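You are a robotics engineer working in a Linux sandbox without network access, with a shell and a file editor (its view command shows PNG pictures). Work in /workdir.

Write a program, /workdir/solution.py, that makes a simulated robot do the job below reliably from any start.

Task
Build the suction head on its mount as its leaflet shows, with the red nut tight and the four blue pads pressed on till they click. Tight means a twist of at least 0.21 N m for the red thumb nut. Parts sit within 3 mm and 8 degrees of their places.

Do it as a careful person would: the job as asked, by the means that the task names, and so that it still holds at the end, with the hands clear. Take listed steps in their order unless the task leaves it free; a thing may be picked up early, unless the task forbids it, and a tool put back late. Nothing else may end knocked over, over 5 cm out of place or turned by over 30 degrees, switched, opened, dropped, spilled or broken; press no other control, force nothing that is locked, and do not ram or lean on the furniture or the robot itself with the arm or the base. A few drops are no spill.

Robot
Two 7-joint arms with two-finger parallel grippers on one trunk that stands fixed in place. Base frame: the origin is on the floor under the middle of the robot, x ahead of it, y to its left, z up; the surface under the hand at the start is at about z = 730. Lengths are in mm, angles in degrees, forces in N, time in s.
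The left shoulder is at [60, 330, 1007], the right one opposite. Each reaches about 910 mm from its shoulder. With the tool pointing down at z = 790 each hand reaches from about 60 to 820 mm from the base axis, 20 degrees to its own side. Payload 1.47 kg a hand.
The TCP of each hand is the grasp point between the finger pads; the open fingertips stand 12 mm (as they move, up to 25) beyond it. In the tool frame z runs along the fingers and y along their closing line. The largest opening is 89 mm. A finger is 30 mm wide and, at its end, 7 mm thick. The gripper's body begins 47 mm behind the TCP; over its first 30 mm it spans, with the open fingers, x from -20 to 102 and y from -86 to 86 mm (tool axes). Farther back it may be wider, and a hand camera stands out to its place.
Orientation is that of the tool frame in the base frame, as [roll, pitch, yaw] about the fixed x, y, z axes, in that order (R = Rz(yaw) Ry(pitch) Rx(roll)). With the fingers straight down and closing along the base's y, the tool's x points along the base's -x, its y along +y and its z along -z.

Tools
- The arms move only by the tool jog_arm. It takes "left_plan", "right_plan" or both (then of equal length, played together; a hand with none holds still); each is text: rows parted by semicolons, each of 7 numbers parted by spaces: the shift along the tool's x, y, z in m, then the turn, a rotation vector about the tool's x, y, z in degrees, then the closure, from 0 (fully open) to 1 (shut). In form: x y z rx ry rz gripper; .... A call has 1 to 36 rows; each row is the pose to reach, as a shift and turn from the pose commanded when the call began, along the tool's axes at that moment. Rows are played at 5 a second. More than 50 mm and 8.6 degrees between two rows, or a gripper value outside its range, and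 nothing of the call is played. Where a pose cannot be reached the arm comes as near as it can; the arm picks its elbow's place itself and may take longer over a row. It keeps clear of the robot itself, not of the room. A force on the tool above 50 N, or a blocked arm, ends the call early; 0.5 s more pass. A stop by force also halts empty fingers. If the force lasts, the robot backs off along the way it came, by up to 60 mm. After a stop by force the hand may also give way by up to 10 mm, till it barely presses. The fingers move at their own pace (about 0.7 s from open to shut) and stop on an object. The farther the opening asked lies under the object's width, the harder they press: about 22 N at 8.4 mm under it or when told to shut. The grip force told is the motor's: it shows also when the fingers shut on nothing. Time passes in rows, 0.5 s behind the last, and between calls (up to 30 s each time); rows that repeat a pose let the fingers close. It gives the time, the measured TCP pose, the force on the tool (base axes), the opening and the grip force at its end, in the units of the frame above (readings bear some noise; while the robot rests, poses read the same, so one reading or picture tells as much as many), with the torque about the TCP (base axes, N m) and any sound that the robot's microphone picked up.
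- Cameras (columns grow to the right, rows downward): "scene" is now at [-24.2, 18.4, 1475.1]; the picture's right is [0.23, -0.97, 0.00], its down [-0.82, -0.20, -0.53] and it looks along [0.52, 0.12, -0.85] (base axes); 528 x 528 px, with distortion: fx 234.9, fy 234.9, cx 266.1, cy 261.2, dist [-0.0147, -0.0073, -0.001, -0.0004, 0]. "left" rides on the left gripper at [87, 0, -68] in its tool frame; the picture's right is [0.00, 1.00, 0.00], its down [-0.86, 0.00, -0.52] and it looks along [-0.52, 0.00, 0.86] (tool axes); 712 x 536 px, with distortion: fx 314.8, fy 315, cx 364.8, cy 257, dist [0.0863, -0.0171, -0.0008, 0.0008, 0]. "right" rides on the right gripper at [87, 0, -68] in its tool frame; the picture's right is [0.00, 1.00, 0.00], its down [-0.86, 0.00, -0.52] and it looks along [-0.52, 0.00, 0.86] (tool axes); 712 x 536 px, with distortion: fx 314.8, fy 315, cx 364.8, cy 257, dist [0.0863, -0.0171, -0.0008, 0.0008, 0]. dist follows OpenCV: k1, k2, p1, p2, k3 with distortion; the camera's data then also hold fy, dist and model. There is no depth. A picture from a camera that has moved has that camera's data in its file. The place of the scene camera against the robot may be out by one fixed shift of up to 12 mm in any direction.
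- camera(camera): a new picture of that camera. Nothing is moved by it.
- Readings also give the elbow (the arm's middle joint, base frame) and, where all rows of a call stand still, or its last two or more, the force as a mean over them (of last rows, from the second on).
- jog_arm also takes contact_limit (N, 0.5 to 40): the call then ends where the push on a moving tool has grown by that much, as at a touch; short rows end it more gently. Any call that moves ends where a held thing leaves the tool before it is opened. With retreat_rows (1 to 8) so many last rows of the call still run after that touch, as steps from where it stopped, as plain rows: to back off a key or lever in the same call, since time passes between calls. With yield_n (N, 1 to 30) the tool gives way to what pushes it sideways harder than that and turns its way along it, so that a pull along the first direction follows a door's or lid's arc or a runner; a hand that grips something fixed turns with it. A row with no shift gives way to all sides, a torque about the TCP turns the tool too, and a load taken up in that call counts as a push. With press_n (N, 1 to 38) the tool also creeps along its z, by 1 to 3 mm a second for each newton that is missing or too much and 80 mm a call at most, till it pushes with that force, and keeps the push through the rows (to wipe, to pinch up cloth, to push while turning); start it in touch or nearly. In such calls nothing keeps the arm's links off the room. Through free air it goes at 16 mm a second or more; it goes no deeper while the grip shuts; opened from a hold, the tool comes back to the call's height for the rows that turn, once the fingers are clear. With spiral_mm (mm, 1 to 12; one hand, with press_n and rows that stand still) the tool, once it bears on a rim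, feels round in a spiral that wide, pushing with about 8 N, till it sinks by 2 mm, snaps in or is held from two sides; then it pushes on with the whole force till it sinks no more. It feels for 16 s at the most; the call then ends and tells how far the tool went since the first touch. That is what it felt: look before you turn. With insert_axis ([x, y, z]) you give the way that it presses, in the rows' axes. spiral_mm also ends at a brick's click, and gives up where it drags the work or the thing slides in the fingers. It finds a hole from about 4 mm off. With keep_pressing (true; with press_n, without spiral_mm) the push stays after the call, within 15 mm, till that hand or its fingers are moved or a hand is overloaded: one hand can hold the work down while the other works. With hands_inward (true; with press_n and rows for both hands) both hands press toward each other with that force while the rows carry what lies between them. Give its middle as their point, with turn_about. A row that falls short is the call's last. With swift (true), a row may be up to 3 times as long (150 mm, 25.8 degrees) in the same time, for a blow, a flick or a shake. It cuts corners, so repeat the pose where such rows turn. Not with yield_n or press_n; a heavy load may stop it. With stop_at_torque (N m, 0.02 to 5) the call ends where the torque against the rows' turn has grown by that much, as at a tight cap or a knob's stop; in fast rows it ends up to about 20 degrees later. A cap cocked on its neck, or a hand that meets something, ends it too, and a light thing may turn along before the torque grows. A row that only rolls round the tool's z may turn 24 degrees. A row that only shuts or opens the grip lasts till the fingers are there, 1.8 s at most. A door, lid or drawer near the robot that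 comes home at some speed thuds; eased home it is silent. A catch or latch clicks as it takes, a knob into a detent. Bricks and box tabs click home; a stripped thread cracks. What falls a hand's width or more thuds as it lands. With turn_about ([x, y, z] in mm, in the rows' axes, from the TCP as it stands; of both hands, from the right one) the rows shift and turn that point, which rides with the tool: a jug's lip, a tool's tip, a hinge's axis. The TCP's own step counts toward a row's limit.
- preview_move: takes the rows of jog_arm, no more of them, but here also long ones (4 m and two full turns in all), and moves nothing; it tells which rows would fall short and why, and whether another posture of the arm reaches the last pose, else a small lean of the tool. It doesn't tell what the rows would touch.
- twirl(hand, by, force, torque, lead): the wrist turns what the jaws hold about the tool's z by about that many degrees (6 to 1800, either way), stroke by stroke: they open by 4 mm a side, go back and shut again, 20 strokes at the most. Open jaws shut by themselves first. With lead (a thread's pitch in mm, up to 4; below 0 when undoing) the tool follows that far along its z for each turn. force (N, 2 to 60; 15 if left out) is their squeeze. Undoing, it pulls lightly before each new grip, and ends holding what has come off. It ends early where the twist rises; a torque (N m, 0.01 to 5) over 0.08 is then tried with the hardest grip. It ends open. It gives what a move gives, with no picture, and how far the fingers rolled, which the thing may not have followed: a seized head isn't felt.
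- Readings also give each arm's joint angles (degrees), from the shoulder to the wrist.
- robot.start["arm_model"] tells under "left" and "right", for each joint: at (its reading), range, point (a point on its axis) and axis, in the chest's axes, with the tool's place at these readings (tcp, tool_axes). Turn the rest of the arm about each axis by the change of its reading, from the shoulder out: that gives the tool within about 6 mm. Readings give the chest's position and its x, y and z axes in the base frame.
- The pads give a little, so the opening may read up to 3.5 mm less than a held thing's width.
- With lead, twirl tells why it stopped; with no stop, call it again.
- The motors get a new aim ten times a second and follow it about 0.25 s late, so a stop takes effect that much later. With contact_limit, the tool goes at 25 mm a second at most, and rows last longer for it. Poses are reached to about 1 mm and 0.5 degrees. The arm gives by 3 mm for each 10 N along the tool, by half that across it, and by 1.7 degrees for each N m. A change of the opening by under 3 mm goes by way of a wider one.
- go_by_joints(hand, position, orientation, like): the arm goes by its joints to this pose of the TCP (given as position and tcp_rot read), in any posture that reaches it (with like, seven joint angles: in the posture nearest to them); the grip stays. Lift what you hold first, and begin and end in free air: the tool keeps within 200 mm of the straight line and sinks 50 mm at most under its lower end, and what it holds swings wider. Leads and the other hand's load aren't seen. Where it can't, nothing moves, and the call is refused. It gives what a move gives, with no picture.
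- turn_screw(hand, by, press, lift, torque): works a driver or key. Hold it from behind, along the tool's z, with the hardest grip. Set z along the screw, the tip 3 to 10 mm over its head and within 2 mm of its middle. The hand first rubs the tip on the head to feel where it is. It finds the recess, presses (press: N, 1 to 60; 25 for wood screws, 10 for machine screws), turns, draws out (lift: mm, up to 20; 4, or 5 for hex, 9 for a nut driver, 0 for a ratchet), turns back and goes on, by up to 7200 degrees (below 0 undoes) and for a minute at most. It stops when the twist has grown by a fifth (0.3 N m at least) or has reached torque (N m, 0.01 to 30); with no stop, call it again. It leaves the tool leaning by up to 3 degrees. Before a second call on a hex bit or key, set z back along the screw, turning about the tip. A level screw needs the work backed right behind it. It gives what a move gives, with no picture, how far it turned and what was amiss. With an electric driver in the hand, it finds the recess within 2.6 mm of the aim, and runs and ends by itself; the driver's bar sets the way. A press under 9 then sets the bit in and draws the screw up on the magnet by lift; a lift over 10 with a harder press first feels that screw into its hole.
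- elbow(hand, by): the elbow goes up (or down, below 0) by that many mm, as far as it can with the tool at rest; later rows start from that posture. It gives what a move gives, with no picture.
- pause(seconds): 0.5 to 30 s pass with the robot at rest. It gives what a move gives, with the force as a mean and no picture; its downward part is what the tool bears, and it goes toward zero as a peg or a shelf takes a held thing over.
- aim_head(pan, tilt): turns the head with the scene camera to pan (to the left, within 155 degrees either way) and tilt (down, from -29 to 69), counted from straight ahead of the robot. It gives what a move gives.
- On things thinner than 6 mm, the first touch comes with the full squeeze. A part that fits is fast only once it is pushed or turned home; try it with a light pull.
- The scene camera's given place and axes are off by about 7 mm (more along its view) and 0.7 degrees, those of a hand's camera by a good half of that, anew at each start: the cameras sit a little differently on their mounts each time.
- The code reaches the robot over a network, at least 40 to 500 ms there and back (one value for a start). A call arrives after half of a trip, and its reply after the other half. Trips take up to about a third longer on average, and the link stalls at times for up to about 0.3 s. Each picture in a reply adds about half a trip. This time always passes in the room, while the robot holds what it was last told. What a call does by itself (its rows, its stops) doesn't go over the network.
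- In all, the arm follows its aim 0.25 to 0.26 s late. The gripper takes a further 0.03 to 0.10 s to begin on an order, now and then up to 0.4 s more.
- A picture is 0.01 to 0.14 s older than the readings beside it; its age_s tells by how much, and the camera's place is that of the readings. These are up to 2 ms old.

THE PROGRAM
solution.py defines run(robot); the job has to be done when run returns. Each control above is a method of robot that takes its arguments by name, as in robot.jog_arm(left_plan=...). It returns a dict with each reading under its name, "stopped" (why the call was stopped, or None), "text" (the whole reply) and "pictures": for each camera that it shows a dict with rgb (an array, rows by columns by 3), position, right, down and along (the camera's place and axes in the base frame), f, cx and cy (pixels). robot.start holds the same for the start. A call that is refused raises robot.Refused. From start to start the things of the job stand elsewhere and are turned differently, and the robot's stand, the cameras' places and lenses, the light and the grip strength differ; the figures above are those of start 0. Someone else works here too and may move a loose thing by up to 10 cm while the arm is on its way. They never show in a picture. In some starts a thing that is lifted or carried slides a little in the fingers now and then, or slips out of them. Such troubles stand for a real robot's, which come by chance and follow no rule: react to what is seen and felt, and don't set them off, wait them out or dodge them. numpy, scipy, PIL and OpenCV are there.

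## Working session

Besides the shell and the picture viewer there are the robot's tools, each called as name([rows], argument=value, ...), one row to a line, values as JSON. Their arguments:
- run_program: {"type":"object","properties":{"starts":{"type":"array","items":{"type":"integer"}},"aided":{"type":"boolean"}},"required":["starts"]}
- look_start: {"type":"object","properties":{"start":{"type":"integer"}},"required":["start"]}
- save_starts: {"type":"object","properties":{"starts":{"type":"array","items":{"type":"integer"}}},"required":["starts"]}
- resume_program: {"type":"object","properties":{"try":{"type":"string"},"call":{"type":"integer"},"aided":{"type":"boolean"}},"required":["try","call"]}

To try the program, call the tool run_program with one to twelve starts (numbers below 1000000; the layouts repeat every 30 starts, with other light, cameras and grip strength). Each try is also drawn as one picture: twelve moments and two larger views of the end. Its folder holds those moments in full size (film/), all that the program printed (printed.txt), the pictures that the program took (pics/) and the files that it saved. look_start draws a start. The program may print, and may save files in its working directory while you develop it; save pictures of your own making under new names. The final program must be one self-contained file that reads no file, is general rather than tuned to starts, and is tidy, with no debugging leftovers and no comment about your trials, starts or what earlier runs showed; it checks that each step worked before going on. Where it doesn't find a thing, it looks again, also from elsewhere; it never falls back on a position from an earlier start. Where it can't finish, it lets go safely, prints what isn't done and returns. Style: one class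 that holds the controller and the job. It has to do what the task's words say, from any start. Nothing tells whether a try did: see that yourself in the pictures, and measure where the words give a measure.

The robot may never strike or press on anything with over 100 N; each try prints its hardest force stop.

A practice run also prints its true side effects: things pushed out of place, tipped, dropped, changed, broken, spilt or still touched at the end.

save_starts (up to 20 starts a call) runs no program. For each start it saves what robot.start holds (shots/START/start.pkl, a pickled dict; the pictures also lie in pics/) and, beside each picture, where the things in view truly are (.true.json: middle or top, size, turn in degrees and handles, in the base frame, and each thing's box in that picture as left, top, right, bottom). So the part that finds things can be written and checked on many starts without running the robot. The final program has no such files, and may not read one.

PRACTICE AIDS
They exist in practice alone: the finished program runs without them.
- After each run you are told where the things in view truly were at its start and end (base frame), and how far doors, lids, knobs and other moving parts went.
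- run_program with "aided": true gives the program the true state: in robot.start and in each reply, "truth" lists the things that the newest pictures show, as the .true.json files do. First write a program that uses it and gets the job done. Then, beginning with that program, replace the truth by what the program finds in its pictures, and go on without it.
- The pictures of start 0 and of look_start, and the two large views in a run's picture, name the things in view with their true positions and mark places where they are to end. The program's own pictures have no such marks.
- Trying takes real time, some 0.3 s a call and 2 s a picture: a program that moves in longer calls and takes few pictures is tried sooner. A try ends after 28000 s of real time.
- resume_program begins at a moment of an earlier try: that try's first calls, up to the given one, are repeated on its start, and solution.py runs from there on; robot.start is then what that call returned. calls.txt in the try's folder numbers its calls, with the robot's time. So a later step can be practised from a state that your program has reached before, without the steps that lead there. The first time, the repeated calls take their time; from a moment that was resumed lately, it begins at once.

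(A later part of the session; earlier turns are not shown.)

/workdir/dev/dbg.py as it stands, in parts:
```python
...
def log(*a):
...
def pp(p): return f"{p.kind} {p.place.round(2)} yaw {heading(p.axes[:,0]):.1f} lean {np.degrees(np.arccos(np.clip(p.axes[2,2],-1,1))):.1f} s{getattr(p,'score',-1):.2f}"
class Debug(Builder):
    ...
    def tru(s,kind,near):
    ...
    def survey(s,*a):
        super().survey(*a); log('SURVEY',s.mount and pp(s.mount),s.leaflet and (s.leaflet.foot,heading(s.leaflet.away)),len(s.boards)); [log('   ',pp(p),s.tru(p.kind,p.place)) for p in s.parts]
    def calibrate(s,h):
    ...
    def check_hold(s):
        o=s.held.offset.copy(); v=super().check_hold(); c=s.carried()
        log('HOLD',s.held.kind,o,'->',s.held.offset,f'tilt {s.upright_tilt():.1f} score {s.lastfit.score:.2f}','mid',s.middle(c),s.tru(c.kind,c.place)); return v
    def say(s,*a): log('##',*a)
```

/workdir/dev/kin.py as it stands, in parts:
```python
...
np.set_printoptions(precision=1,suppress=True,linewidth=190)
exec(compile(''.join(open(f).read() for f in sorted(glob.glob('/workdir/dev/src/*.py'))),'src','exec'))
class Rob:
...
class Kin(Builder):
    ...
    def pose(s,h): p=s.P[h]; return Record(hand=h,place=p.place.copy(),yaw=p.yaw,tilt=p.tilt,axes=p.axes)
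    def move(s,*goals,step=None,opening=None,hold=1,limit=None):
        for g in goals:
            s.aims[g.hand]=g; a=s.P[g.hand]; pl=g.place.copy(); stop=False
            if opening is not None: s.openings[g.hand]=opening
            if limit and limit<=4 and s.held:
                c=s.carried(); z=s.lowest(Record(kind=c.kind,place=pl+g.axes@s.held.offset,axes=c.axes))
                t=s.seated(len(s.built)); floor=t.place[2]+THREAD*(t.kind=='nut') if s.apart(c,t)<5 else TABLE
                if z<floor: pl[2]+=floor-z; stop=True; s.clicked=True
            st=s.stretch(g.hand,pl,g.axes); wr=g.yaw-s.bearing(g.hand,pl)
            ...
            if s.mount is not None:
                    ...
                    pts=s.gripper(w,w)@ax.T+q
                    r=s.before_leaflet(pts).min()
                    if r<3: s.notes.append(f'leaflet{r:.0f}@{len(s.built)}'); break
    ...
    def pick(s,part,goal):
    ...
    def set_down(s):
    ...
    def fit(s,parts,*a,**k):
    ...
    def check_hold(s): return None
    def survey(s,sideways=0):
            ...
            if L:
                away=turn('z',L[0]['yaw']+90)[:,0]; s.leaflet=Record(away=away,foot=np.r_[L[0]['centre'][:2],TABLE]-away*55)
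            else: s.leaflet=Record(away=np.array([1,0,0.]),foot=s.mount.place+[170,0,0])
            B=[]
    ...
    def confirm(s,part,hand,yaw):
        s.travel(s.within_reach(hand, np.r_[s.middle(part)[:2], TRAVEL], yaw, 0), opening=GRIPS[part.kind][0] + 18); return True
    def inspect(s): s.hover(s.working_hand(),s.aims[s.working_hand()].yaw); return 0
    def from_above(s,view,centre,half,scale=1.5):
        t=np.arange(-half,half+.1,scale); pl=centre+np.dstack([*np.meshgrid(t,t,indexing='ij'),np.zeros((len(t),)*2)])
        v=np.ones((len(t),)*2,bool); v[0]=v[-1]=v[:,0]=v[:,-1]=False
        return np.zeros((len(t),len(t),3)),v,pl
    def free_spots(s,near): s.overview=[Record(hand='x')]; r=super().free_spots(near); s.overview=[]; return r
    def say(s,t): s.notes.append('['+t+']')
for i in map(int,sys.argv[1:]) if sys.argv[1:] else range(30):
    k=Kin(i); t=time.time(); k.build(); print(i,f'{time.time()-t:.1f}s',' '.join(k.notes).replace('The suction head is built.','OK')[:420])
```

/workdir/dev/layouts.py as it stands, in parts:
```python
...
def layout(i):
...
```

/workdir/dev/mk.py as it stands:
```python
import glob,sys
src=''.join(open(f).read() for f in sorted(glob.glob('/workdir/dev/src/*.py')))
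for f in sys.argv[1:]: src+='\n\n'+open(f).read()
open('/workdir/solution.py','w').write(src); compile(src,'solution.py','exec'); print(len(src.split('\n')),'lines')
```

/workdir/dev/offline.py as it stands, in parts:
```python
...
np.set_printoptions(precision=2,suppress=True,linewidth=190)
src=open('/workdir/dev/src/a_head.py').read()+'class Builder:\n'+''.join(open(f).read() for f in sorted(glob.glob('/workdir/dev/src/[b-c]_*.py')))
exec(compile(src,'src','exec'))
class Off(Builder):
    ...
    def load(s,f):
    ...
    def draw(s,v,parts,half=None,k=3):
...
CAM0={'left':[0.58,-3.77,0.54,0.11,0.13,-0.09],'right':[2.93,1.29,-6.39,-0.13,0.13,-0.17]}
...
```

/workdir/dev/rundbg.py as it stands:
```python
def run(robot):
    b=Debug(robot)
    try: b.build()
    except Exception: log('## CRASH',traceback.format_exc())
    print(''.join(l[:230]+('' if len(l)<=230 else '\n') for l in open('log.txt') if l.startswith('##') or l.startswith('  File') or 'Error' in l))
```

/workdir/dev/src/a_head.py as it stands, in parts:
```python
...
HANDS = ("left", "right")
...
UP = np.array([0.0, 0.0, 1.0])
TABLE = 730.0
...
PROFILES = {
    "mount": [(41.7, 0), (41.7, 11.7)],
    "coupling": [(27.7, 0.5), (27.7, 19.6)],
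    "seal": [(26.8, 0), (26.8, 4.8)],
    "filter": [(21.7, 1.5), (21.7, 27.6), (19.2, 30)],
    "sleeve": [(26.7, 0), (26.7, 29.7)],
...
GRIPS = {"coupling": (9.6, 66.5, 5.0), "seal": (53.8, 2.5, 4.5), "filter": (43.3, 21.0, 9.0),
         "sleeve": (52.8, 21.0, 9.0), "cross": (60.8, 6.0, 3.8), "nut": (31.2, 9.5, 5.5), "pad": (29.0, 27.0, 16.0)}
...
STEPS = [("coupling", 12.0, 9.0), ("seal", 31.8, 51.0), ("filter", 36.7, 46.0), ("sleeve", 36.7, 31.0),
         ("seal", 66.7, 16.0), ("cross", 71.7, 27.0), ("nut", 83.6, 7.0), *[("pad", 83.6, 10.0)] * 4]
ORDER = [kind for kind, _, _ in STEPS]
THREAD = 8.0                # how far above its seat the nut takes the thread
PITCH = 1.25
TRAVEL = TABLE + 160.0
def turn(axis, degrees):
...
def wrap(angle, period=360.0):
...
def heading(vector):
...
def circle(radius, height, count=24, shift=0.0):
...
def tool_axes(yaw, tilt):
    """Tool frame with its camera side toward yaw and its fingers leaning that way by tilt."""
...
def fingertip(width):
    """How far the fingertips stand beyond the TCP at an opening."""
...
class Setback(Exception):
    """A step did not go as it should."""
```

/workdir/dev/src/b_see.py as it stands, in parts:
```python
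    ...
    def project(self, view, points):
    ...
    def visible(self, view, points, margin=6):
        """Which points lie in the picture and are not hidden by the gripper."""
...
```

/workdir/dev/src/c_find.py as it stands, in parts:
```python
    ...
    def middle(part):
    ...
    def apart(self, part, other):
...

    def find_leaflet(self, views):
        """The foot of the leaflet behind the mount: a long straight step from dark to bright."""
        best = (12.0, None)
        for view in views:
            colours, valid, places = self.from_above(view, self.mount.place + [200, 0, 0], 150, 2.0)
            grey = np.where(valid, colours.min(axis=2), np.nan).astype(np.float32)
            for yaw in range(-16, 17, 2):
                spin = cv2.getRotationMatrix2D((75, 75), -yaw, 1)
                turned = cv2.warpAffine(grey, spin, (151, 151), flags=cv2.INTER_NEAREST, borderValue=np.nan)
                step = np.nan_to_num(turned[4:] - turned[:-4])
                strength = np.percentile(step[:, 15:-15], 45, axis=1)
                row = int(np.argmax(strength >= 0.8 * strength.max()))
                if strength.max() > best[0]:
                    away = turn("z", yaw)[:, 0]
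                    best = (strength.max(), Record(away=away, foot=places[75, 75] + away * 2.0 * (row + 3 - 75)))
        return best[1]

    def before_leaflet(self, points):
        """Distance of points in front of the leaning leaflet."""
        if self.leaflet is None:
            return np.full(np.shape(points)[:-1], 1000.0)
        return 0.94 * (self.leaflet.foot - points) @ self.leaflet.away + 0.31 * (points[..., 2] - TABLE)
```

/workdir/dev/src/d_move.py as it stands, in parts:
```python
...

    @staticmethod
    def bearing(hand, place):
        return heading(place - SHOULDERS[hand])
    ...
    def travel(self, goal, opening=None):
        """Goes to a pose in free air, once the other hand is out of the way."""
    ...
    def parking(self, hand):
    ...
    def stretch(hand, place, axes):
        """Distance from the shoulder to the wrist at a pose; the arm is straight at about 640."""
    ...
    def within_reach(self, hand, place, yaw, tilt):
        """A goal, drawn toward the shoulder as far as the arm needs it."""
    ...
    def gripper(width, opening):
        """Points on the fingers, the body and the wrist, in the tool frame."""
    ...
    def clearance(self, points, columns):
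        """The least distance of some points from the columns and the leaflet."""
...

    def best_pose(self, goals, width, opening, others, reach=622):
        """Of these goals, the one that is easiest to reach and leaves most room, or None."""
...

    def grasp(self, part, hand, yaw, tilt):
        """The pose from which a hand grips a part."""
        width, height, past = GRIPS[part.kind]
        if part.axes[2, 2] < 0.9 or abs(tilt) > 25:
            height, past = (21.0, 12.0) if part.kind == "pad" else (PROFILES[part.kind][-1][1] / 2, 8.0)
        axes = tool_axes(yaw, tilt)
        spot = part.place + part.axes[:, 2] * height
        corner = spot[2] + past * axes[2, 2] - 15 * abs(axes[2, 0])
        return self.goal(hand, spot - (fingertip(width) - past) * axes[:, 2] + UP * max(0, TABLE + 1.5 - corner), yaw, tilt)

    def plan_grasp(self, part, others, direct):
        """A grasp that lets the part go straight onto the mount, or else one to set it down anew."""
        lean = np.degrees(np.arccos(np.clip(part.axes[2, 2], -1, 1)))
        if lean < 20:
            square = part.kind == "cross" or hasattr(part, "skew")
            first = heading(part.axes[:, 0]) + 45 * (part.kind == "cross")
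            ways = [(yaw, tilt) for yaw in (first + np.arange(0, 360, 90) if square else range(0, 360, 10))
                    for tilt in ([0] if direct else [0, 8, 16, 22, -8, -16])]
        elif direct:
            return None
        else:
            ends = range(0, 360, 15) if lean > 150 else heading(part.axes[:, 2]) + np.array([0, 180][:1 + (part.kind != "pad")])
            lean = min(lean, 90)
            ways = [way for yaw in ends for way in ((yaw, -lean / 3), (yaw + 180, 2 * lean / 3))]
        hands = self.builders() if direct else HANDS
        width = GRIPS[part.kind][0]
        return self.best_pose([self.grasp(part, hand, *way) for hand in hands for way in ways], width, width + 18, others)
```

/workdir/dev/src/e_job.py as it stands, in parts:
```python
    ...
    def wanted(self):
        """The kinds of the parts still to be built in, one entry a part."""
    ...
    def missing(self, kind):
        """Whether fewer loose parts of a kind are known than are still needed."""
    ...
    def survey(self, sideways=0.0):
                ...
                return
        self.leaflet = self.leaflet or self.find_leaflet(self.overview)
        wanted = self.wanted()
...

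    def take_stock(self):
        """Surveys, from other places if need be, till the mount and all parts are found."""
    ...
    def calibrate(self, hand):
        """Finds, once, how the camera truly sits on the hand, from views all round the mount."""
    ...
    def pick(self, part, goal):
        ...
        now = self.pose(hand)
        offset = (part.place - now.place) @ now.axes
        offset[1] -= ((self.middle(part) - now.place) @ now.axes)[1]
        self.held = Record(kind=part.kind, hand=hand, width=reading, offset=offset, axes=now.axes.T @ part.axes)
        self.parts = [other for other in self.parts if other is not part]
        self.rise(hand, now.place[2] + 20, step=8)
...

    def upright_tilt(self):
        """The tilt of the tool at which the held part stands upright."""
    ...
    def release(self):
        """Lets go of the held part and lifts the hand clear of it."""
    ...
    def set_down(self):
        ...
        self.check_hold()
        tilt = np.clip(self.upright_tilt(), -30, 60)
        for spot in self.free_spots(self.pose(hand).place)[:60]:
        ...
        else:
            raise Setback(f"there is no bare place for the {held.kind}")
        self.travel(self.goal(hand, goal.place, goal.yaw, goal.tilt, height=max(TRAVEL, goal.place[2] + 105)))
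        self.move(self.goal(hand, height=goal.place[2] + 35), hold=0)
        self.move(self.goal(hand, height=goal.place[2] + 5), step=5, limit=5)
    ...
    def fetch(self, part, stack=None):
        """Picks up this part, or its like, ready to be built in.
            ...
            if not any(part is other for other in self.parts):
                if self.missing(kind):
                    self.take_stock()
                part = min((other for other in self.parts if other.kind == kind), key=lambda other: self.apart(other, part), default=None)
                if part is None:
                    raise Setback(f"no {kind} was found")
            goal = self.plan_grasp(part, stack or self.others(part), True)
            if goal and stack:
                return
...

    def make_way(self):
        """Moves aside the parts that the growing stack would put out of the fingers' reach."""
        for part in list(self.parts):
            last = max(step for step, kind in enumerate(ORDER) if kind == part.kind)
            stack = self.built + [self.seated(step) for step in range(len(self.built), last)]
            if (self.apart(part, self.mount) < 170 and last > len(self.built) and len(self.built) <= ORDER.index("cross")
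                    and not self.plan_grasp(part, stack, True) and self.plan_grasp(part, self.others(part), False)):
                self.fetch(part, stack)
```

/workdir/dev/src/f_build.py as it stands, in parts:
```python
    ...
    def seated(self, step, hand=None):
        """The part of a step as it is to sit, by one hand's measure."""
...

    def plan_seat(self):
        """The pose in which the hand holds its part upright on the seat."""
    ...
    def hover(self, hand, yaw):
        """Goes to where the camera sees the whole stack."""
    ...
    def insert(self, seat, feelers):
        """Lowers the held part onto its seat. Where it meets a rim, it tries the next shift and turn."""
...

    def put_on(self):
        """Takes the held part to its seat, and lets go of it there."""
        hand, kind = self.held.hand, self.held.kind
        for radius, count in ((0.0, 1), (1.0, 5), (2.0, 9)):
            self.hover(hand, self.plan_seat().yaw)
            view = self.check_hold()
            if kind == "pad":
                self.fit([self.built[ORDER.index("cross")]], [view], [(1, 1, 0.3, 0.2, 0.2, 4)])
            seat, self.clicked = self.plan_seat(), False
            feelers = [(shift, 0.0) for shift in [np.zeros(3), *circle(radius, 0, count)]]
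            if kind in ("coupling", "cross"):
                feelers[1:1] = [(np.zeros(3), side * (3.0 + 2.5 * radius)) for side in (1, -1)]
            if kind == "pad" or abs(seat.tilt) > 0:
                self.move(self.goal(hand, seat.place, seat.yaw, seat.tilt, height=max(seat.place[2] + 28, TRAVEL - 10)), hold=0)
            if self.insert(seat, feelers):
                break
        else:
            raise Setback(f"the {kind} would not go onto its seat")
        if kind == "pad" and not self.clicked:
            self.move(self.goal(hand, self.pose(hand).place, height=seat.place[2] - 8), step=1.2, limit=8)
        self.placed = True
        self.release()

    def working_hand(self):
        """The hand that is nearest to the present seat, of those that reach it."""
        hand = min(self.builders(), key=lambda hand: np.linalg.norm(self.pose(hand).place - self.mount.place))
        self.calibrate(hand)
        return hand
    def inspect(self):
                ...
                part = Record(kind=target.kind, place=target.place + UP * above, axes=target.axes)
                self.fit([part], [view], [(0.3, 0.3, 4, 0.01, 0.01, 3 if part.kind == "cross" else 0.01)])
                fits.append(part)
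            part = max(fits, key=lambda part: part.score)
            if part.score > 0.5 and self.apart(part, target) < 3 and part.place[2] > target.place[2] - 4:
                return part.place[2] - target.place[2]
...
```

```bash
cd /workdir && cat > /tmp/t.py <<'E'
exec(open('/workdir/dev/offline.py').read())
from layouts import layout
for i in range(30):
    M,P,T=layout(i)
    L=[t for t in T if 'leaflet' in t['name']]
    for f in glob.glob(f'/workdir/runs/013_start{30+i}/*.pkl'):
        L+=[t for t in (pickle.load(open(f,'rb')).get('truth') or []) if 'leaflet' in t['name']]
    far=[(k,(c[:2]-M).astype(int).tolist()) for k,c,_,_ in P if c[0]-M[0]>100]
    print(i,M,[((np.array(t['centre'][:2])-M).tolist(),t['centre'][2],t['yaw'],t['size'],t['tilt']) for t in L[:1]],far)
o=Off(); ims=[]
for n in ('l0','l1','r1'):
    v=o.load(f'/workdir/runs/013_start40/{n}.pkl'); ims.append(v.image[...,::-1].astype(np.uint8))
cv2.imwrite('/tmp/m.png',np.hstack(ims))
E
python3 /tmp/t.py
```

```text
0 [495. 128.] [([260.0, -47.0], 863.0, -87.0, [420.0, 193.0, 265.0], 0)] []
1 [495.  28.] [([260.0, 64.0], 863.0, -93.0, [420.0, 193.0, 265.0], 0)] [('pad', [107, 148])]
2 [495.  78.] [([291.0, -21.0], 863.0, -96.0, [420.0, 193.0, 265.0], 0)] [('pad', [117, 66])]
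3 [495.  78.] [([260.0, 31.0], 863.0, -94.0, [420.0, 193.0, 265.0], 0)] []
4 [595.  78.] [] []
5 [645.  78.] [] [('sleeve', [115, 77])]
6 [595. -22.] [] [('nut', [107, 0])]
7 [495.  78.] [([270.0, 32.0], 863.0, -94.0, [420.0, 193.0, 265.0], 0)] [('coupling', [108, 130])]
8 [495. -72.] [([284.0, -50.0], 863.0, -87.0, [420.0, 193.0, 265.0], 0)] [('nut', [113, 84])]
9 [595.  28.] [] []
10 [545. -22.] [] [('filter', [161, 263])]
11 [495.  28.] [([277.0, -39.0], 863.0, -84.0, [420.0, 193.0, 265.0], 0)] []
12 [495. -22.] [] []
13 [595.  28.] [] [('pad', [131, -133])]
14 [595. 128.] [] [('filter', [114, 212])]
15 [595. -72.] [] []
16 [645.  78.] [] []
17 [495. -22.] [] [('coupling', [127, 148]), ('sleeve', [105, -21])]
18 [495. -72.] [] []
19 [545. -72.] [] [('filter', [111, 186])]
20 [495.  28.] [([232.0, -84.0], 863.0, -84.0, [420.0, 193.0, 265.0], 0)] []
21 [545. -22.] [] [('coupling', [105, 97])]
22 [495.  28.] [] [('pad', [134, -120])]
23 [545. -22.] [] [('filter', [161, 239])]
24 [495.  78.] [] [('coupling', [109, 63]), ('sleeve', [106, -36])]
25 [595. -72.] [] []
26 [545. -22.] [] []
27 [595.  28.] [] []
28 [495. -72.] [] []
29 [545. 128.] [] []
```

View /tmp/m.png

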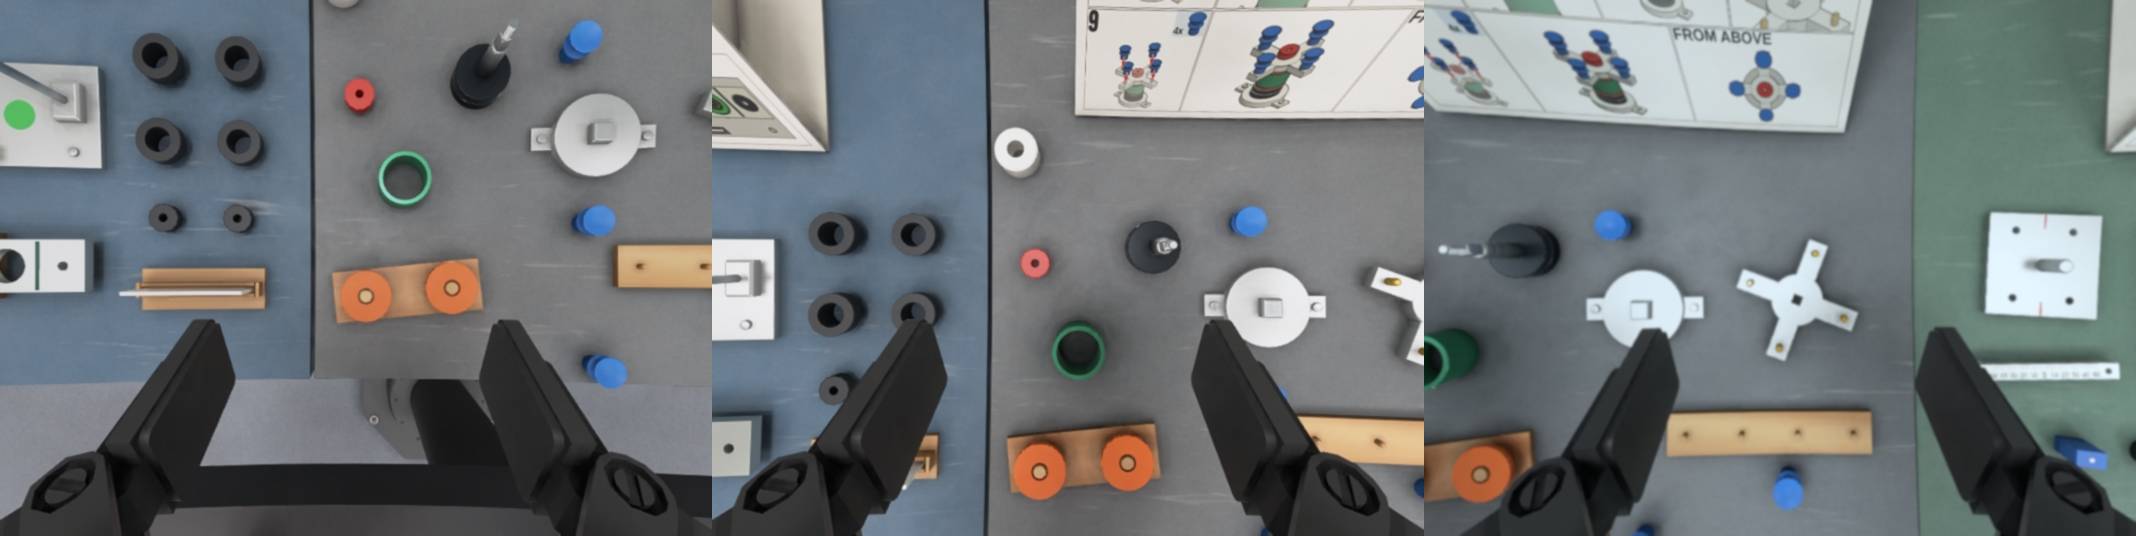

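```bash
cd /workdir && cat > /tmp/sub.py <<'E'
def sub(f,a,b,n=1):
    s=open(f).read(); assert s.count(a)>=1,(f,a); open(f,'w').write(s.replace(a,b) if n==0 else s.replace(a,b,n))
def meth(f,name,new):
    s=open(f).read(); i=s.index(f'    def {name}(')
    if s[:i].endswith('    @staticmethod\n'): i-=len('    @staticmethod\n')
    import re
    m=re.search(r'\n\n(?=    (def |@|# ---))',s[i+20:]); j=i+20+m.end() if m else len(s)
    open(f,'w').write(s[:i]+new.rstrip('\n')+('\n\n' if new else '')+s[j:])
P='/workdir/dev/src/'
H=P+'a_head.py'; I=P+'a_init.py'; B=P+'b_see.py'; C=P+'c_find.py'; D=P+'d_move.py'; J=P+'e_job.py'; F=P+'f_build.py'
E
python3 - <<'E'
exec(open('/tmp/sub.py').read())
meth(C,'find_leaflet','''    def find_leaflet(self, views):
        """The foot of the leaflet behind the mount: a long straight step from dark to bright."""
        contrast, leaflet = 12.0, None
        for view in views:
            colours, valid, places = self.from_above(view, self.mount.place + [200, 0, 0], 150, 2.0)
            grey = np.where(valid, colours.min(axis=2), np.nan).astype(np.float32)
            for yaw in range(-16, 17, 2):
                spin = cv2.getRotationMatrix2D((75, 75), -yaw, 1)
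                turned = cv2.warpAffine(grey, spin, (151, 151), flags=cv2.INTER_NEAREST, borderValue=np.nan)
                step = np.nan_to_num(turned[4:] - turned[:-4])
                strength = np.percentile(step[:, 15:-15], 45, axis=1)
                row = int(np.argmax(strength >= 0.8 * strength.max()))
                if strength.max() > contrast:
                    away, along, _ = turn("z", yaw).T
                    contrast, leaflet = strength.max(), Record(away=away, along=along, foot=places[75, 75] + away * 2.0 * (row - 72))
        if leaflet:
            ticks, steps = np.arange(-450, 451, 5), []
            for view in views:
                rims = [leaflet.foot + ticks[:, None] * leaflet.along + side * leaflet.away for side in (-12, 8, 16)]
                before, *behind = (self.colours_at(view, rim).min(axis=1) for rim in rims)
                steps.append(np.maximum(*behind) - before)
            bare = np.convolve(np.fmax.reduce(steps) < 0.3 * contrast, np.ones(7), "same") > 6.5
            leaflet.ends = ticks[bare & (ticks < -80)].max(initial=-450), ticks[bare & (ticks > 80)].min(initial=450)
        return leaflet
''')
meth(C,'before_leaflet','''    def before_leaflet(self, points):
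        """Distance of points in front of the leaning leaflet, or beside it."""
        if self.leaflet is None:
            return np.full(np.shape(points)[:-1], 1000.0)
        beyond, along = ((points - self.leaflet.foot) @ axis for axis in (self.leaflet.away, self.leaflet.along))
        beside = np.maximum(self.leaflet.ends[0] - along, along - self.leaflet.ends[1])
        return np.maximum(0.31 * (points[..., 2] - TABLE) - 0.94 * beyond, np.minimum(beside, 100 - beside))
''')
sub(B,'''    @staticmethod
    def tinted(''','''    def colours_at(self, view, points):
        """The colours that the view shows at some points; not a number where they are hidden."""
        pixels = self.project(view, points)[None].astype(np.float32)
        return np.where(self.visible(view, points)[:, None], cv2.remap(view.image, pixels, None, cv2.INTER_LINEAR)[0], np.nan)

    @staticmethod
    def tinted(''')
meth(D,'best_pose','''    def best_pose(self, goals, width, opening, others, reach=622, margin=2):
        """Of these goals, the one that is easiest to reach and leaves most room, or None."""
        shape, columns, ranked = self.gripper(width, opening), self.columns(others), []
        for goal in goals:
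            stretches = [self.stretch(goal.hand, np.r_[goal.place[:2], z], goal.axes) for z in (goal.place[2], TRAVEL)]
            wrist = abs(goal.yaw - self.bearing(goal.hand, goal.place))
            if max(stretches) > reach or min(stretches) < 170 or wrist > (135 if abs(goal.tilt) < 25 else 105):
                continue
            if any(goal.hand == bad.hand and np.linalg.norm((goal.place - bad.place)[:2]) < 50
                   and np.hypot(goal.yaw - bad.yaw, 2 * (goal.tilt - bad.tilt)) < 25 for bad in self.blocked):
                continue
            idle = np.linalg.norm(self.aims[goal.hand].place - self.parking(goal.hand).place) < 30
            strain = max(max(stretches) - 560, 220 - min(stretches), 0) / 25
            ranked.append(((wrist / 70) ** 2 + abs(goal.tilt) / 5 + 3 * (goal.tilt != 0) + strain + idle, goal))
        least, best = np.inf, None
        for cost, goal in sorted(ranked, key=lambda pair: pair[0]):
            if cost - 12 >= least:
                break
            room = self.clearance(shape @ goal.axes.T + goal.place, columns)
            if room > margin and cost - min(room, 12) < least:
                least, best = cost - min(room, 12), goal
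        return best
''')
meth(D,'grasp','''    def grasp(self, part, hand, yaw, tilt):
        """The pose from which a hand grips a part."""
        width, height, past = GRIPS[part.kind]
        floor = min(part.place[2] + height - past, part.place[2] + 1.5 if part.kind != "coupling" else np.inf)
        if part.axes[2, 2] < 0.9 or abs(tilt) > 25:
            height, past = (21.0, 12.0) if part.kind == "pad" else (PROFILES[part.kind][-1][1] / 2, 8.0)
            floor = TABLE
        axes = tool_axes(yaw, tilt)
        spot = part.place + part.axes[:, 2] * height
        corner = spot[2] + past * axes[2, 2] - 15 * abs(axes[2, 0])
        lift = max(0, max(floor, TABLE + 1.5) - corner)
        return self.goal(hand, spot - (fingertip(width) - past) * axes[:, 2] + UP * lift, yaw, tilt)

    @staticmethod
    def hold(part, pose, width):
        """How a part sits in a hand that grips it from a pose."""
        return Record(kind=part.kind, hand=pose.hand, width=width, pose=pose,
                      offset=(part.place - pose.place) @ pose.axes, axes=pose.axes.T @ part.axes)

    @staticmethod
    def upright_tilt(held):
        """The tilt of the tool at which a held part stands upright."""
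        x, _, z = held.axes[:, 2]
        return wrap(np.degrees(np.arctan2(x, -z)) - 15, 180 if held.kind in ("seal", "filter", "sleeve", "nut") else 360) + 15

    def plan_seat(self, held):
        """The pose in which a hand holds its part upright on the present seat, or None."""
        target, tilt = self.seated(len(self.built), held.hand), self.upright_tilt(held)
        if abs(tilt) > (6 if held.kind == "seal" else 27):
            return None
        target.place[2] += THREAD * (held.kind == "nut")
        tilt *= abs(tilt) > 1.5
        first = heading(target.axes[:, 0]) - heading(tool_axes(0, tilt) @ held.axes[:, 0])
        yaws = first + np.arange(0, 360, 90 if held.kind in KEYED else 15)
        goals = [self.goal(held.hand, target.place - tool_axes(yaw, tilt) @ held.offset, yaw, tilt) for yaw in yaws]
        others = self.parts + [part for part in self.built if part.kind in ("nut", "pad")]
        return self.best_pose(goals, held.width, held.width + 15, others, reach=634 if held is self.held else 628)
''')
meth(D,'plan_grasp','''    def plan_grasp(self, part, others, direct, margin=2):
        """A grasp that lets the part go straight onto the mount, or else one to set it down anew."""
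        lean, width = np.degrees(np.arccos(np.clip(part.axes[2, 2], -1, 1))), GRIPS[part.kind][0]
        if lean < 20:
            square = part.kind == "cross" or hasattr(part, "skew")
            yaws = heading(part.axes[:, 0]) + 45 * (part.kind == "cross") + np.arange(0, 360, 90 if square else 10)
            ways = [(hand, tilt) for hand in HANDS for tilt in (0, 8, 16, 22, -8, -16)]
            if direct:
                ways = [(hand, tilt) for hand, tilt in ways if (tilt == 0 or part.kind != "coupling")
                        and self.plan_seat(self.hold(part, self.grasp(part, hand, yaws[0], tilt), width))]
            ways = [(hand, yaw, tilt) for hand, tilt in ways for yaw in yaws]
        elif direct:
            return None
        else:
            ends = range(0, 360, 15) if lean > 150 else heading(part.axes[:, 2]) + np.array([0, 180][:1 + (part.kind != "pad")])
            lean = min(lean, 90)
            ways = [(hand, *way) for hand in HANDS for yaw in ends for way in ((yaw, -lean / 3), (yaw + 180, 2 * lean / 3))]
        return self.best_pose([self.grasp(part, *way) for way in ways], width, width + 18, others, margin=margin)
''')
sub(H,'THREAD = 8.0 ','KEYED = ("coupling", "cross")      # these sit on a square\nTHREAD = 8.0 ')
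meth(J,'upright_tilt','')
sub(J,'np.clip(self.upright_tilt(), -30, 60)','np.clip(self.upright_tilt(held), -30, 60)')
sub(J,'''        offset = (part.place - now.place) @ now.axes
        offset[1] -= ((self.middle(part) - now.place) @ now.axes)[1]
        self.held = Record(kind=part.kind, hand=hand, width=reading, offset=offset, axes=now.axes.T @ part.axes)
''','''        self.held = self.hold(part, now, reading)
        self.held.offset[1] -= ((self.middle(part) - now.place) @ now.axes)[1]
''')
sub(J,'''        else:
            raise Setback(f"there is no bare place for the {held.kind}")
''','''        else:
            goal = self.goal(hand, held.pose.place, held.pose.yaw, held.pose.tilt)
''')
meth(J,'fetch','''    def fetch(self, part, aside=False):
        """Picks up this part, or its like, ready to be built in; or only moves it aside.

        A part that cannot go straight onto the mount from where it lies is first set down anew.
        """
        kind = part.kind
        for _ in range(12):
            if not any(part is other for other in self.parts):
                if aside:
                    return
                part = self.choose(kind)
            direct = None if aside else self.plan_grasp(part, self.others(part), True)
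            goal = direct or self.plan_grasp(part, self.others(part), False)
            if goal is None:
                raise Setback(f"the {kind} cannot be gripped where it is")
            if goal.hand not in self.mounts:
                self.calibrate(goal.hand)
                continue
            if not self.confirm(part, goal.hand, goal.yaw):
                continue
            yaw = goal.yaw
            if kind == "cross":
                yaw += wrap(heading(part.axes[:, 0]) + 45 - yaw, 90)
            elif abs(part.axes[2, 2]) < 0.9:
                yaw += wrap(heading(part.axes[:, 2]) - yaw, 180)
            if self.pick(part, self.grasp(part, goal.hand, yaw, goal.tilt)):
                if direct:
                    return
                part = self.set_down()
                if aside:
                    return
        raise Setback(f"the {kind} could not be picked up")

    def choose(self, kind):
        """The loose part of a kind that is best taken next."""
        if self.missing(kind):
            self.take_stock()
        alike = sorted((part for part in self.parts if part.kind == kind), key=lambda part: self.apart(part, self.mount))
        if not alike:
            raise Setback(f"no {kind} was found")
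        return next((part for direct in (True, False) for part in alike if self.plan_grasp(part, self.others(part), direct)), alike[0])
''')
meth(J,'make_way','''    def make_way(self):
        """Moves aside the parts that the growing stack would put out of the fingers' reach."""
        step, cross = len(self.built), ORDER.index("cross")
        stack = [self.seated(coming) for coming in range(cross if step < cross else len(STEPS))]
        for part in list(self.parts):
            if step <= cross and part.kind != ORDER[step] and self.apart(part, self.mount) < 170:
                staying = [other for other in self.parts if other is not part and other.kind in ORDER[ORDER.index(part.kind):]]
                now, later = self.plan_grasp(part, self.others(part), False), self.plan_grasp(part, stack + staying, False, margin=4)
                if now and (later is None or abs(later.tilt) > max(abs(now.tilt), 8)):
                    self.fetch(part, aside=True)
''')
meth(F,'plan_seat','')
meth(F,'put_on','''    def put_on(self):
        """Takes the held part to its seat, and lets go of it there."""
        hand, kind = self.held.hand, self.held.kind
        seat = self.plan_seat(self.held) or self.aims[hand]
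        for radius, count in ((0.0, 1), (1.0, 5), (2.0, 9)):
            self.hover(hand, seat.yaw, seat.tilt)
            view = self.check_hold()
            if kind == "pad":
                self.fit([self.built[ORDER.index("cross")]], [view], [(1, 1, 0.3, 0.2, 0.2, 4)])
            seat, self.clicked = self.plan_seat(self.held), False
            if seat is None:
                raise Setback(f"the {kind} cannot be put on as it is held")
            feelers = [(shift, 0.0) for shift in [np.zeros(3), *circle(radius, 0, count)]]
            if kind in KEYED:
                feelers[1:1] = [(np.zeros(3), side * (3.0 + 2.5 * radius)) for side in (1, -1)]
            now = self.pose(hand)
            if np.linalg.norm((now.place - seat.place)[:2]) > 3 or abs(now.yaw - seat.yaw) > 10:
                self.move(self.goal(hand, seat.place, seat.yaw, seat.tilt, height=TRAVEL))
            if self.insert(seat, feelers):
                break
        else:
            raise Setback(f"the {kind} would not go onto its seat")
        if kind == "pad" and not self.clicked:
            self.move(self.goal(hand, self.pose(hand).place, height=seat.place[2] - 8), step=1.2, limit=8)
        self.placed = True
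        self.release()
''')
meth(F,'hover','''    def hover(self, hand, yaw, tilt=0.0):
        """Goes to where the camera sees the whole stack."""
        height = TRAVEL + 30 * (len(self.built) >= ORDER.index("pad"))
        self.travel(self.within_reach(hand, np.r_[self.mount.place[:2], height], yaw, tilt))
''')
sub(F,'''            if self.missing(kind):
                self.take_stock()
            alike = [part for part in self.parts if part.kind == kind]
            if not alike:
                raise Setback(f"no {kind} was found")
            self.fetch(min(alike, key=lambda part: (not self.plan_grasp(part, self.others(part), True), self.apart(part, self.mount))))
''','''            self.fetch(self.choose(kind))
''')
sub('/workdir/dev/dbg.py','s.upright_tilt()','s.upright_tilt(s.held)')
sub('/workdir/dev/dbg.py','(s.leaflet.foot,heading(s.leaflet.away))','(s.leaflet.foot,heading(s.leaflet.away),s.leaflet.ends)')
sub('/workdir/dev/kin.py',"Record(away=away,foot=np.r_[L[0]['centre'][:2],TABLE]-away*55)","Record(away=away,along=np.cross(UP,away),ends=(-225,225),foot=np.r_[L[0]['centre'][:2],TABLE]-away*96)")
sub('/workdir/dev/kin.py',"foot=s.mount.place+[170,0,0])","along=np.array([0,1,0.]),ends=(-225,225),foot=s.mount.place+[180,0,0])")
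E
python3 dev/kin.py
cat > /tmp/t.py <<'E'
exec(open('/workdir/dev/offline.py').read())
from layouts import layout
for i in range(30,42):
    M,P,T=layout(i); o=Off(); o.mount=part('mount',[*M,730],90)
    V=[o.load(f'/workdir/runs/013_start{i}/{n}.pkl') for n in ('l0','l1','r0','r1')]
    L=o.find_leaflet(V); t=[t for t in T if 'leaflet' in t['name']]
    print(i,L.foot-o.mount.place,round(heading(L.away)),L.ends,[((np.array(x['centre'])-L.foot)@L.along+[-210,210],(np.array(x['centre'])-L.foot)@L.away-96.5) for x in t[:1]])
E
python3 /tmp/t.py
```

```text
0 3.4s cou:l sea:l fil:l sle:l sea:l nut:r >335,193 cro:r nut:r pad:l pad:l pad:l pad:l [OK]
1 2.7s cou:l sea:l fil:l sle:l sea:r cro:r nut:r pad:l pad:l pad:l pad:l [OK]
2 3.8s cou:l sea:l fil:l sle:l sea:l pad:l >530,248 pad:l >455,248 cro:l nut:l pad:r pad:l pad:l pad:l [OK]
3 3.3s cou:l sea:l fil:l sle:l sea:l nut:l >425,-82 cro:l nut:l pad:l/t8 pad:l pad:l pad:l [OK]
4 3.0s cou:l sea:l fil:l/t16 sle:l sea:l cro:l nut:l pad:l pad:l pad:r pad:l [OK]
5 3.1s cou:l/t8 >470,113 cou:l sea:l fil:l sle:l/t16 sea:l pad:l >575,233 cro:r/t8 nut:l pad:l pad:l pad:r pad:l [OK]
6 4.4s cou:r sea:r fil:l sle:l sea:l nut:l/t22 >615,148 pad:l >420,13 cro:r nut:l pad:l pad:r pad:r pad:r [OK]
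7 4.9s cou:l sea:l fil:l sle:l sea:l nut:l >365,188 cro:r nut:r pad:r pad:r pad:r pad:r [OK]
8 3.2s cou:r sea:r fil:r sle:r sea:r nut:r >500,98 cro:r nut:r pad:l pad:r pad:l pad:r [OK]
9 4.0s cou:l sea:l fil:l sle:l sea:l cro:r nut:r pad:l pad:l pad:l pad:l [OK]
10 4.8s cou:l sea:l fil:l sle:l sea:l cro:r nut:l pad:l/t-8 pad:l pad:l pad:l [OK]
11 4.8s cou:l sea:l fil:r sle:r sea:r cro:r nut:r pad:r pad:r pad:r pad:r [OK]
12 4.1s nut:r >485,-227 cou:l sea:l fil:l sle:l sea:l cro:r nut:r pad:r pad:r pad:r pad:r [OK]
13 5.7s cou:l sea:l fil:l sle:l sea:l pad:l/t8 >555,-102 cro:r nut:l pad:r pad:r pad:r pad:r/t-8 [OK]
14 2.5s cou:l sea:l fil:l sle:l sea:l cro:l nut:l pad:l pad:l pad:l pad:l [OK]
15 2.8s cou:r sea:r fil:r sle:r sea:r cro:r nut:l pad:r pad:l pad:r pad:r [OK]
16 2.2s cou:l sea:l fil:l sle:l sea:l cro:l/t8 nut:l pad:l pad:l pad:r pad:l/t8 [OK]
17 3.3s cou:l sea:l fil:l sle:r sea:r cro:r nut:l pad:r pad:r pad:r pad:l [OK]
18 4.6s cou:l sea:l fil:l sle:l sea:l cro:r nut:r pad:l pad:r pad:r pad:r [OK]
19 5.7s cou:r sea:r fil:l sle:l sea:l pad:r >580,98 pad:l >490,83 cro:r nut:r pad:r pad:l pad:l pad:r/t-30 >313,-150 pad:r/t-30 >325,-157 pad:r [OK]
20 2.9s pad:r >440,-132 cou:r sea:r fil:l sle:l sea:l cro:r nut:r pad:r pad:r pad:r pad:l [OK]
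21 4.2s cou:l sea:l fil:l sle:r sea:r nut:l >490,-182 cro:r nut:r pad:r pad:r pad:r pad:r [OK]
22 4.8s cou:l sea:l fil:r sle:r sea:l cro:r nut:r pad:l pad:l pad:r pad:r [OK]
23 6.3s cou:l sea:l fil:l/t-8 sle:l sea:l pad:r >460,-167 cro:r nut:r pad:l pad:r/t-8 pad:r pad:r [OK]
24 7.5s cou:l sea:l fil:l sle:l sea:l pad:l >485,248 cro:r nut:l pad:r pad:l pad:l pad:l [OK]
25 4.5s cou:l sea:l fil:l sle:r/t8 sea:l nut:l >375,-97 cro:r nut:r pad:r pad:r pad:r pad:r [OK]
26 2.5s cou:l sea:l fil:l sle:l sea:l cro:r nut:l pad:r pad:r pad:r pad:r [OK]
27 3.3s cou:l sea:l fil:l sle:l sea:l cro:r nut:l pad:l pad:r pad:r pad:r [OK]
28 4.6s cou:l sea:l fil:r sle:r sea:r nut:r >320,-37 cro:r nut:r pad:r pad:r pad:l pad:l [OK]
29 3.2s cou:l sea:l fil:l sle:l sea:l pad:l >580,298 pad:l >505,298 cro:l nut:l pad:r/t-8 stretch632/wr-106 stretch630/wr-106 stretch632/wr-106 pad:l pad:l pad:l [OK]
30 [172.02  -0.98   0.  ] 2 (np.int64(-305), np.int64(185)) []
31 [168.02   1.12   0.  ] -2 (np.int64(-190), np.int64(315)) []
32 [198.01   0.21   0.  ] -6 (np.int64(-260), np.int64(230)) []
33 [166.08   2.37   0.  ] -4 (np.int64(-215), np.int64(275)) []
34 [180.05  -1.4    0.  ] 4 (np.int64(-250), np.int64(235)) []
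35 [184.01  -0.56   0.  ] 2 (np.int64(-305), np.int64(155)) []
36 [172.02  -0.98   0.  ] 2 (np.int64(-330), np.int64(160)) []
37 [176.06   1.67   0.  ] -4 (np.int64(-215), np.int64(270)) []
38 [184.04  -1.12   0.  ] 4 (np.int64(-295), np.int64(195)) []
39 [188.07   1.25   0.  ] -6 (np.int64(-245), np.int64(210)) []
40 [202.    -0.07   0.  ] -2 (np.int64(-240), np.int64(230)) []
41 [182.04  -1.26   0.  ] 4 (np.int64(-280), np.int64(185)) []
```

```bash
cd /workdir && python3 - <<'E'
exec(open('/tmp/sub.py').read())
meth(J,'make_way','''    def make_way(self):
        """Moves aside the parts that the growing stack would put out of the fingers' reach."""
        step, cross = len(self.built), ORDER.index("cross")
        for part in list(self.parts):
            if step <= cross and part.kind != ORDER[step] and self.apart(part, self.mount) < 170:
                own = len(ORDER) - 1 - ORDER[::-1].index(part.kind)
                stack = [self.seated(coming) for coming in range(own if step == cross else min(own, cross))]
                staying = [other for other in self.parts if other is not part and other.kind in ORDER[own:]]
                now, later = self.plan_grasp(part, self.others(part), False), self.plan_grasp(part, stack + staying, False, margin=4)
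                if now and (later is None or abs(later.tilt) > max(abs(now.tilt), 8)):
                    self.fetch(part, aside=True)
''')
sub(D,'''            strain = max(max(stretches) - 560, 220 - min(stretches), 0) / 25
''','''            strain = max(max(stretches) - 560, 8 * (max(stretches) - 605), 220 - min(stretches), 0) / 25
''')
sub(D,'reach=634 if held is self.held else 628)','reach=634 if held is self.held else 612 if tilt else 628)')
E
python3 dev/kin.py 0 2 3 5 6 16 29; ls runs/008_start0/*.pkl runs/009_start0/*.pkl | xargs -n1 basename | tr '\n' ' '
cat > /tmp/t.py <<'E'
exec(open('/workdir/dev/offline.py').read())
o=Off(CAM0); M=np.array([495.05,128.1,730])
import os
files=[f'007_start0/{n}' for n in ('c_done','seal_done')]+[f'{r}/{os.path.basename(f)[:-4]}' for r in ('008_start0','009_start0') for f in sorted(glob.glob(f'/workdir/runs/{r}/*done.pkl'),key=os.path.getmtime)]
for n in files:
    v=o.load(f'/workdir/runs/{n}.pkl'); out=[]
    for kind,z,_ in STEPS[:7]:
        fits=[]
        for above in (0,8):
            p=part(kind,M+UP*(z+above),90); o.fit([p],[v],[(0.3,0.3,4,.01,.01,3 if kind=='cross' else .01)]); fits.append(p)
        p=max(fits,key=lambda p:p.score); out.append(f'{kind[:3]} {p.score:.2f} {p.place[2]-730-z:+.1f} {np.linalg.norm((p.place-M)[:2]):.1f}')
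    print(n,' | '.join(out))
E
python3 /tmp/t.py
```

```text
0 3.1s cou:l sea:l fil:l sle:l sea:l cro:l nut:r pad:l pad:l pad:l pad:l [OK]
2 3.4s cou:l sea:l fil:l sle:l sea:l pad:l >530,248 pad:l >455,248 cro:l nut:l pad:r pad:l pad:l pad:l [OK]
3 2.7s cou:l sea:l fil:l sle:l sea:l cro:l nut:l pad:l/t8 pad:l pad:l pad:l [OK]
5 2.8s cou:l/t16 >470,113 cou:l sea:l fil:l sle:l/t16 sea:l pad:l >575,233 cro:r/t16 nut:l pad:l pad:l pad:r pad:l [OK]
6 4.0s cou:r sea:r fil:l sle:l sea:l nut:l/t22 >615,148 pad:l >420,13 cro:r nut:l pad:l pad:r pad:r pad:r [OK]
16 2.0s cou:l sea:l fil:l sle:l sea:l cro:l/t16 nut:l pad:l pad:l pad:r pad:l/t8 [OK]
29 3.0s cou:l sea:l fil:l sle:l sea:l pad:l >580,298 cro:l nut:l pad:r/t-16 pad:l/t8 pad:l pad:l [OK]
filter_done.pkl filter_lift.pkl filter_over.pkl seal_done.pkl seal_lift.pkl seal_over.pkl sleeve_done.pkl sleeve_lift.pkl sleeve_over.pkl n_above.pkl n_lift.pkl n_on.pkl n_over.pkl n_tw0.pkl n_tw1.pkl n_tw2.pkl x_above.pkl x_done.pkl x_grip.pkl x_lift.pkl x_on.pkl x_over.pkl x_pre.pkl 007_start0/c_done cou 0.88 -1.6 0.2 | sea 0.00 -0.0 0.0 | fil 0.12 +3.3 0.1 | sle 0.00 +0.0 0.0 | sea 0.00 +0.0 0.0 | cro 0.09 +7.2 0.1 | nut 0.00 +0.0 0.0
007_start0/seal_done cou 0.67 +1.1 0.5 | sea 0.50 +2.7 0.4 | fil 0.06 +6.1 0.0 | sle 0.00 +0.0 0.0 | sea 0.04 -1.5 0.0 | cro 0.11 +0.8 0.1 | nut 0.02 +9.9 0.0
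008_start0/filter_done cou 0.73 -1.6 0.5 | sea 0.34 -0.5 0.3 | fil 0.90 +0.2 1.2 | sle 0.00 +0.0 0.0 | sea 0.00 +0.0 0.0 | cro 0.12 -3.7 0.1 | nut 0.00 +0.0 0.0
008_start0/sleeve_done cou 0.77 -1.0 0.2 | sea 0.20 -1.4 0.2 | fil 0.46 +0.5 0.3 | sle 0.63 +0.9 0.2 | sea 0.00 +0.0 0.0 | cro 0.09 +0.7 0.1 | nut 0.00 +0.0 0.0
008_start0/seal_done cou 0.51 -1.4 0.4 | sea 0.02 +0.7 0.0 | fil 0.03 +5.0 0.0 | sle 0.00 +0.0 0.0 | sea 0.78 -1.5 0.7 | cro 0.11 +0.3 0.1 | nut 0.04 +2.4 0.0
009_start0/x_done cou 0.46 -2.4 0.2 | sea 0.00 -0.0 0.0 | fil 0.13 +7.4 0.1 | sle 0.00 +0.0 0.0 | sea 0.00 +0.0 0.0 | cro 1.00 -0.2 1.1 | nut 0.00 +0.0 0.0
```

```bash
cd /workdir && cat > /tmp/t.py <<'E'
exec(open('/workdir/dev/offline.py').read())
o=Off(CAM0); M=np.array([495.05,128.1,730]); ims=[]
for n,st in [('007_start0/seal_done',1),('008_start0/filter_done',2),('008_start0/sleeve_done',3),('008_start0/seal_done',4),('009_start0/n_tw0',6),('009_start0/n_tw2',6)]:
    v=o.load(f'/workdir/runs/{n}.pkl'); kind,z,_=STEPS[st]
    for lat in (.3,1.5):
        p=part(kind,M+UP*z,90); o.fit([p],[v],[(lat,lat,4,.01,.01,.01)]); print(n,lat,f'{p.score:.2f}',p.place-M-UP*z,v.tcp)
    ims.append(o.draw(v,[p],70,3))
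cv2.imwrite('/tmp/m.png',np.vstack([np.hstack(ims[:3]),np.hstack(ims[3:])]))
E
python3 /tmp/t.py
```

```text
007_start0/seal_done 0.3 0.48 [-0.04 -0.39  1.97] [495.6 127.8 900.1]
007_start0/seal_done 1.5 0.80 [-1.03 -1.13 -0.39] [495.6 127.8 900.1]
008_start0/filter_done 0.3 0.90 [-0.68 -0.98  0.21] [496.1 128.8 900.2]
008_start0/filter_done 1.5 0.91 [-0.61 -1.51  0.94] [496.1 128.8 900.2]
008_start0/sleeve_done 0.3 0.63 [-0.16  0.04  0.93] [495.2 130.  900.1]
008_start0/sleeve_done 1.5 0.60 [-0.4  -0.13  1.32] [495.2 130.  900.1]
008_start0/seal_done 0.3 0.78 [ 0.04  0.7  -1.55] [495.9 125.9 899.5]
008_start0/seal_done 1.5 0.98 [ 1.07  1.36 -0.03] [495.9 125.9 899.5]
009_start0/n_tw0 0.3 0.80 [0.18 0.07 4.39] [495.5 127.5 848. ]
009_start0/n_tw0 1.5 0.81 [0.64 0.66 3.66] [495.5 127.5 848. ]
009_start0/n_tw2 0.3 0.85 [ 0.2  -0.31  0.08] [495.  127.8 844.9]
009_start0/n_tw2 1.5 0.89 [ 0.18 -0.5  -0.04] [495.  127.8 844.9]
```

View /tmp/m.png

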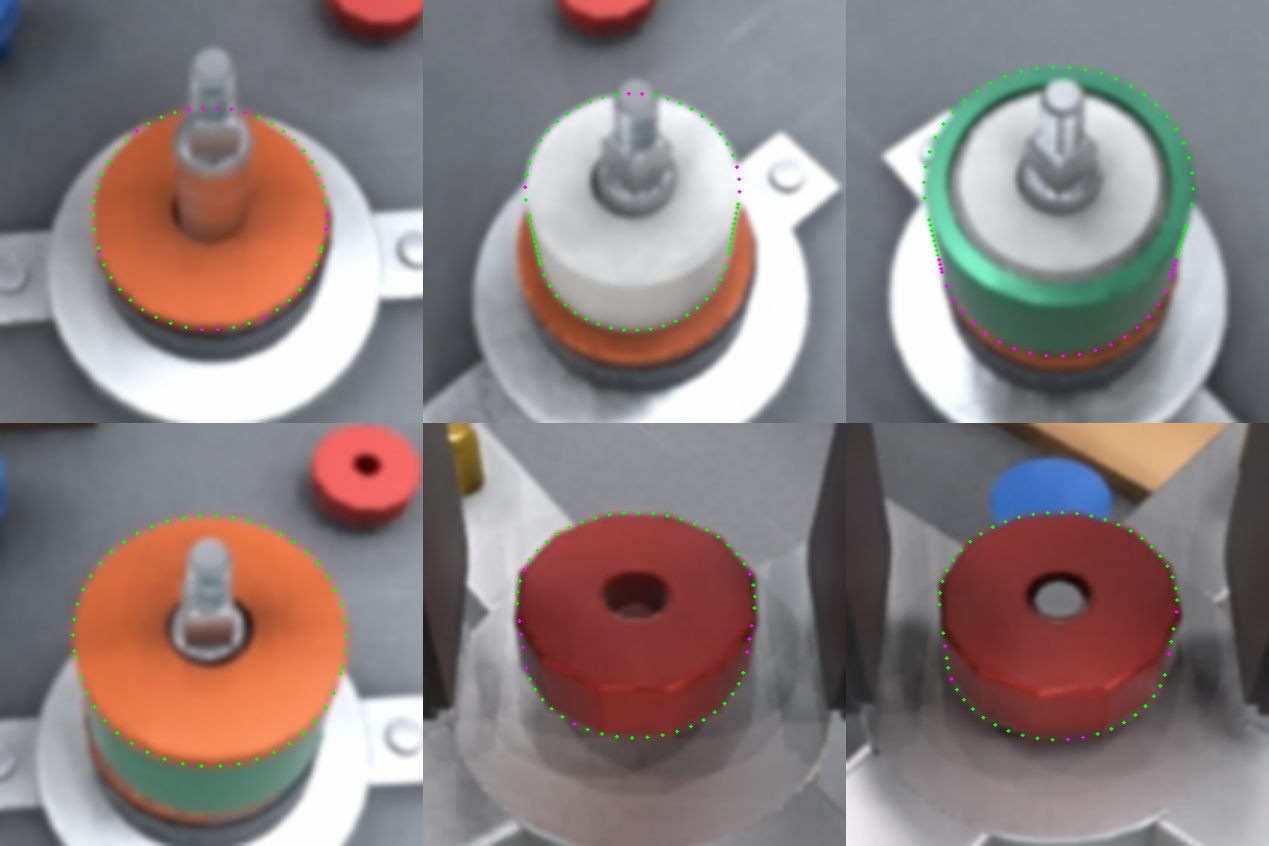

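```bash
cd /workdir && python3 - <<'E'
exec(open('/tmp/sub.py').read())
sub(F,'[(0.3, 0.3, 4, 0.01','[(1, 1, 4, 0.01')
sub(F,'part.score > 0.5 and self.apart(part, target) < 3','part.score > 0.45 and self.apart(part, target) < 3.5')
s=open('/workdir/dev/dbg.py').read()
s=s.replace("    def say(s,*a)","""    def inspect(s):
        r=super().inspect(); t=s.seated(len(s.built)); log('INSPECT',r if r is None else round(r,1),pp(s.lastfit),'want',t.place,s.tru(t.kind,t.place)); return r
    def insert(s,seat,feelers):
        n=s.robot.n; r=super().insert(seat,feelers); log('INSERT',s.held.kind,r,'calls',s.robot.n-n,'rel',s.pose(seat.hand).place-seat.place,'clicked',s.clicked); return r
    def build_step(s):
        k=s.wanted()[0]; log('STEP',len(s.built),k,'t',s.state['t']); super().build_step()
    def set_down(s):
        p=super().set_down(); log('SETDOWN',pp(p)); return p
    def say(s,*a)""")
s=s.replace("log('##',*a)","log('##',f't{s.state[\"t\"]:.0f} step{len(s.built)}',*a)")
open('/workdir/dev/dbg.py','w').write(s)
E
python3 dev/mk.py dev/dbg.py dev/rundbg.py
```

```text
1203 lines
```

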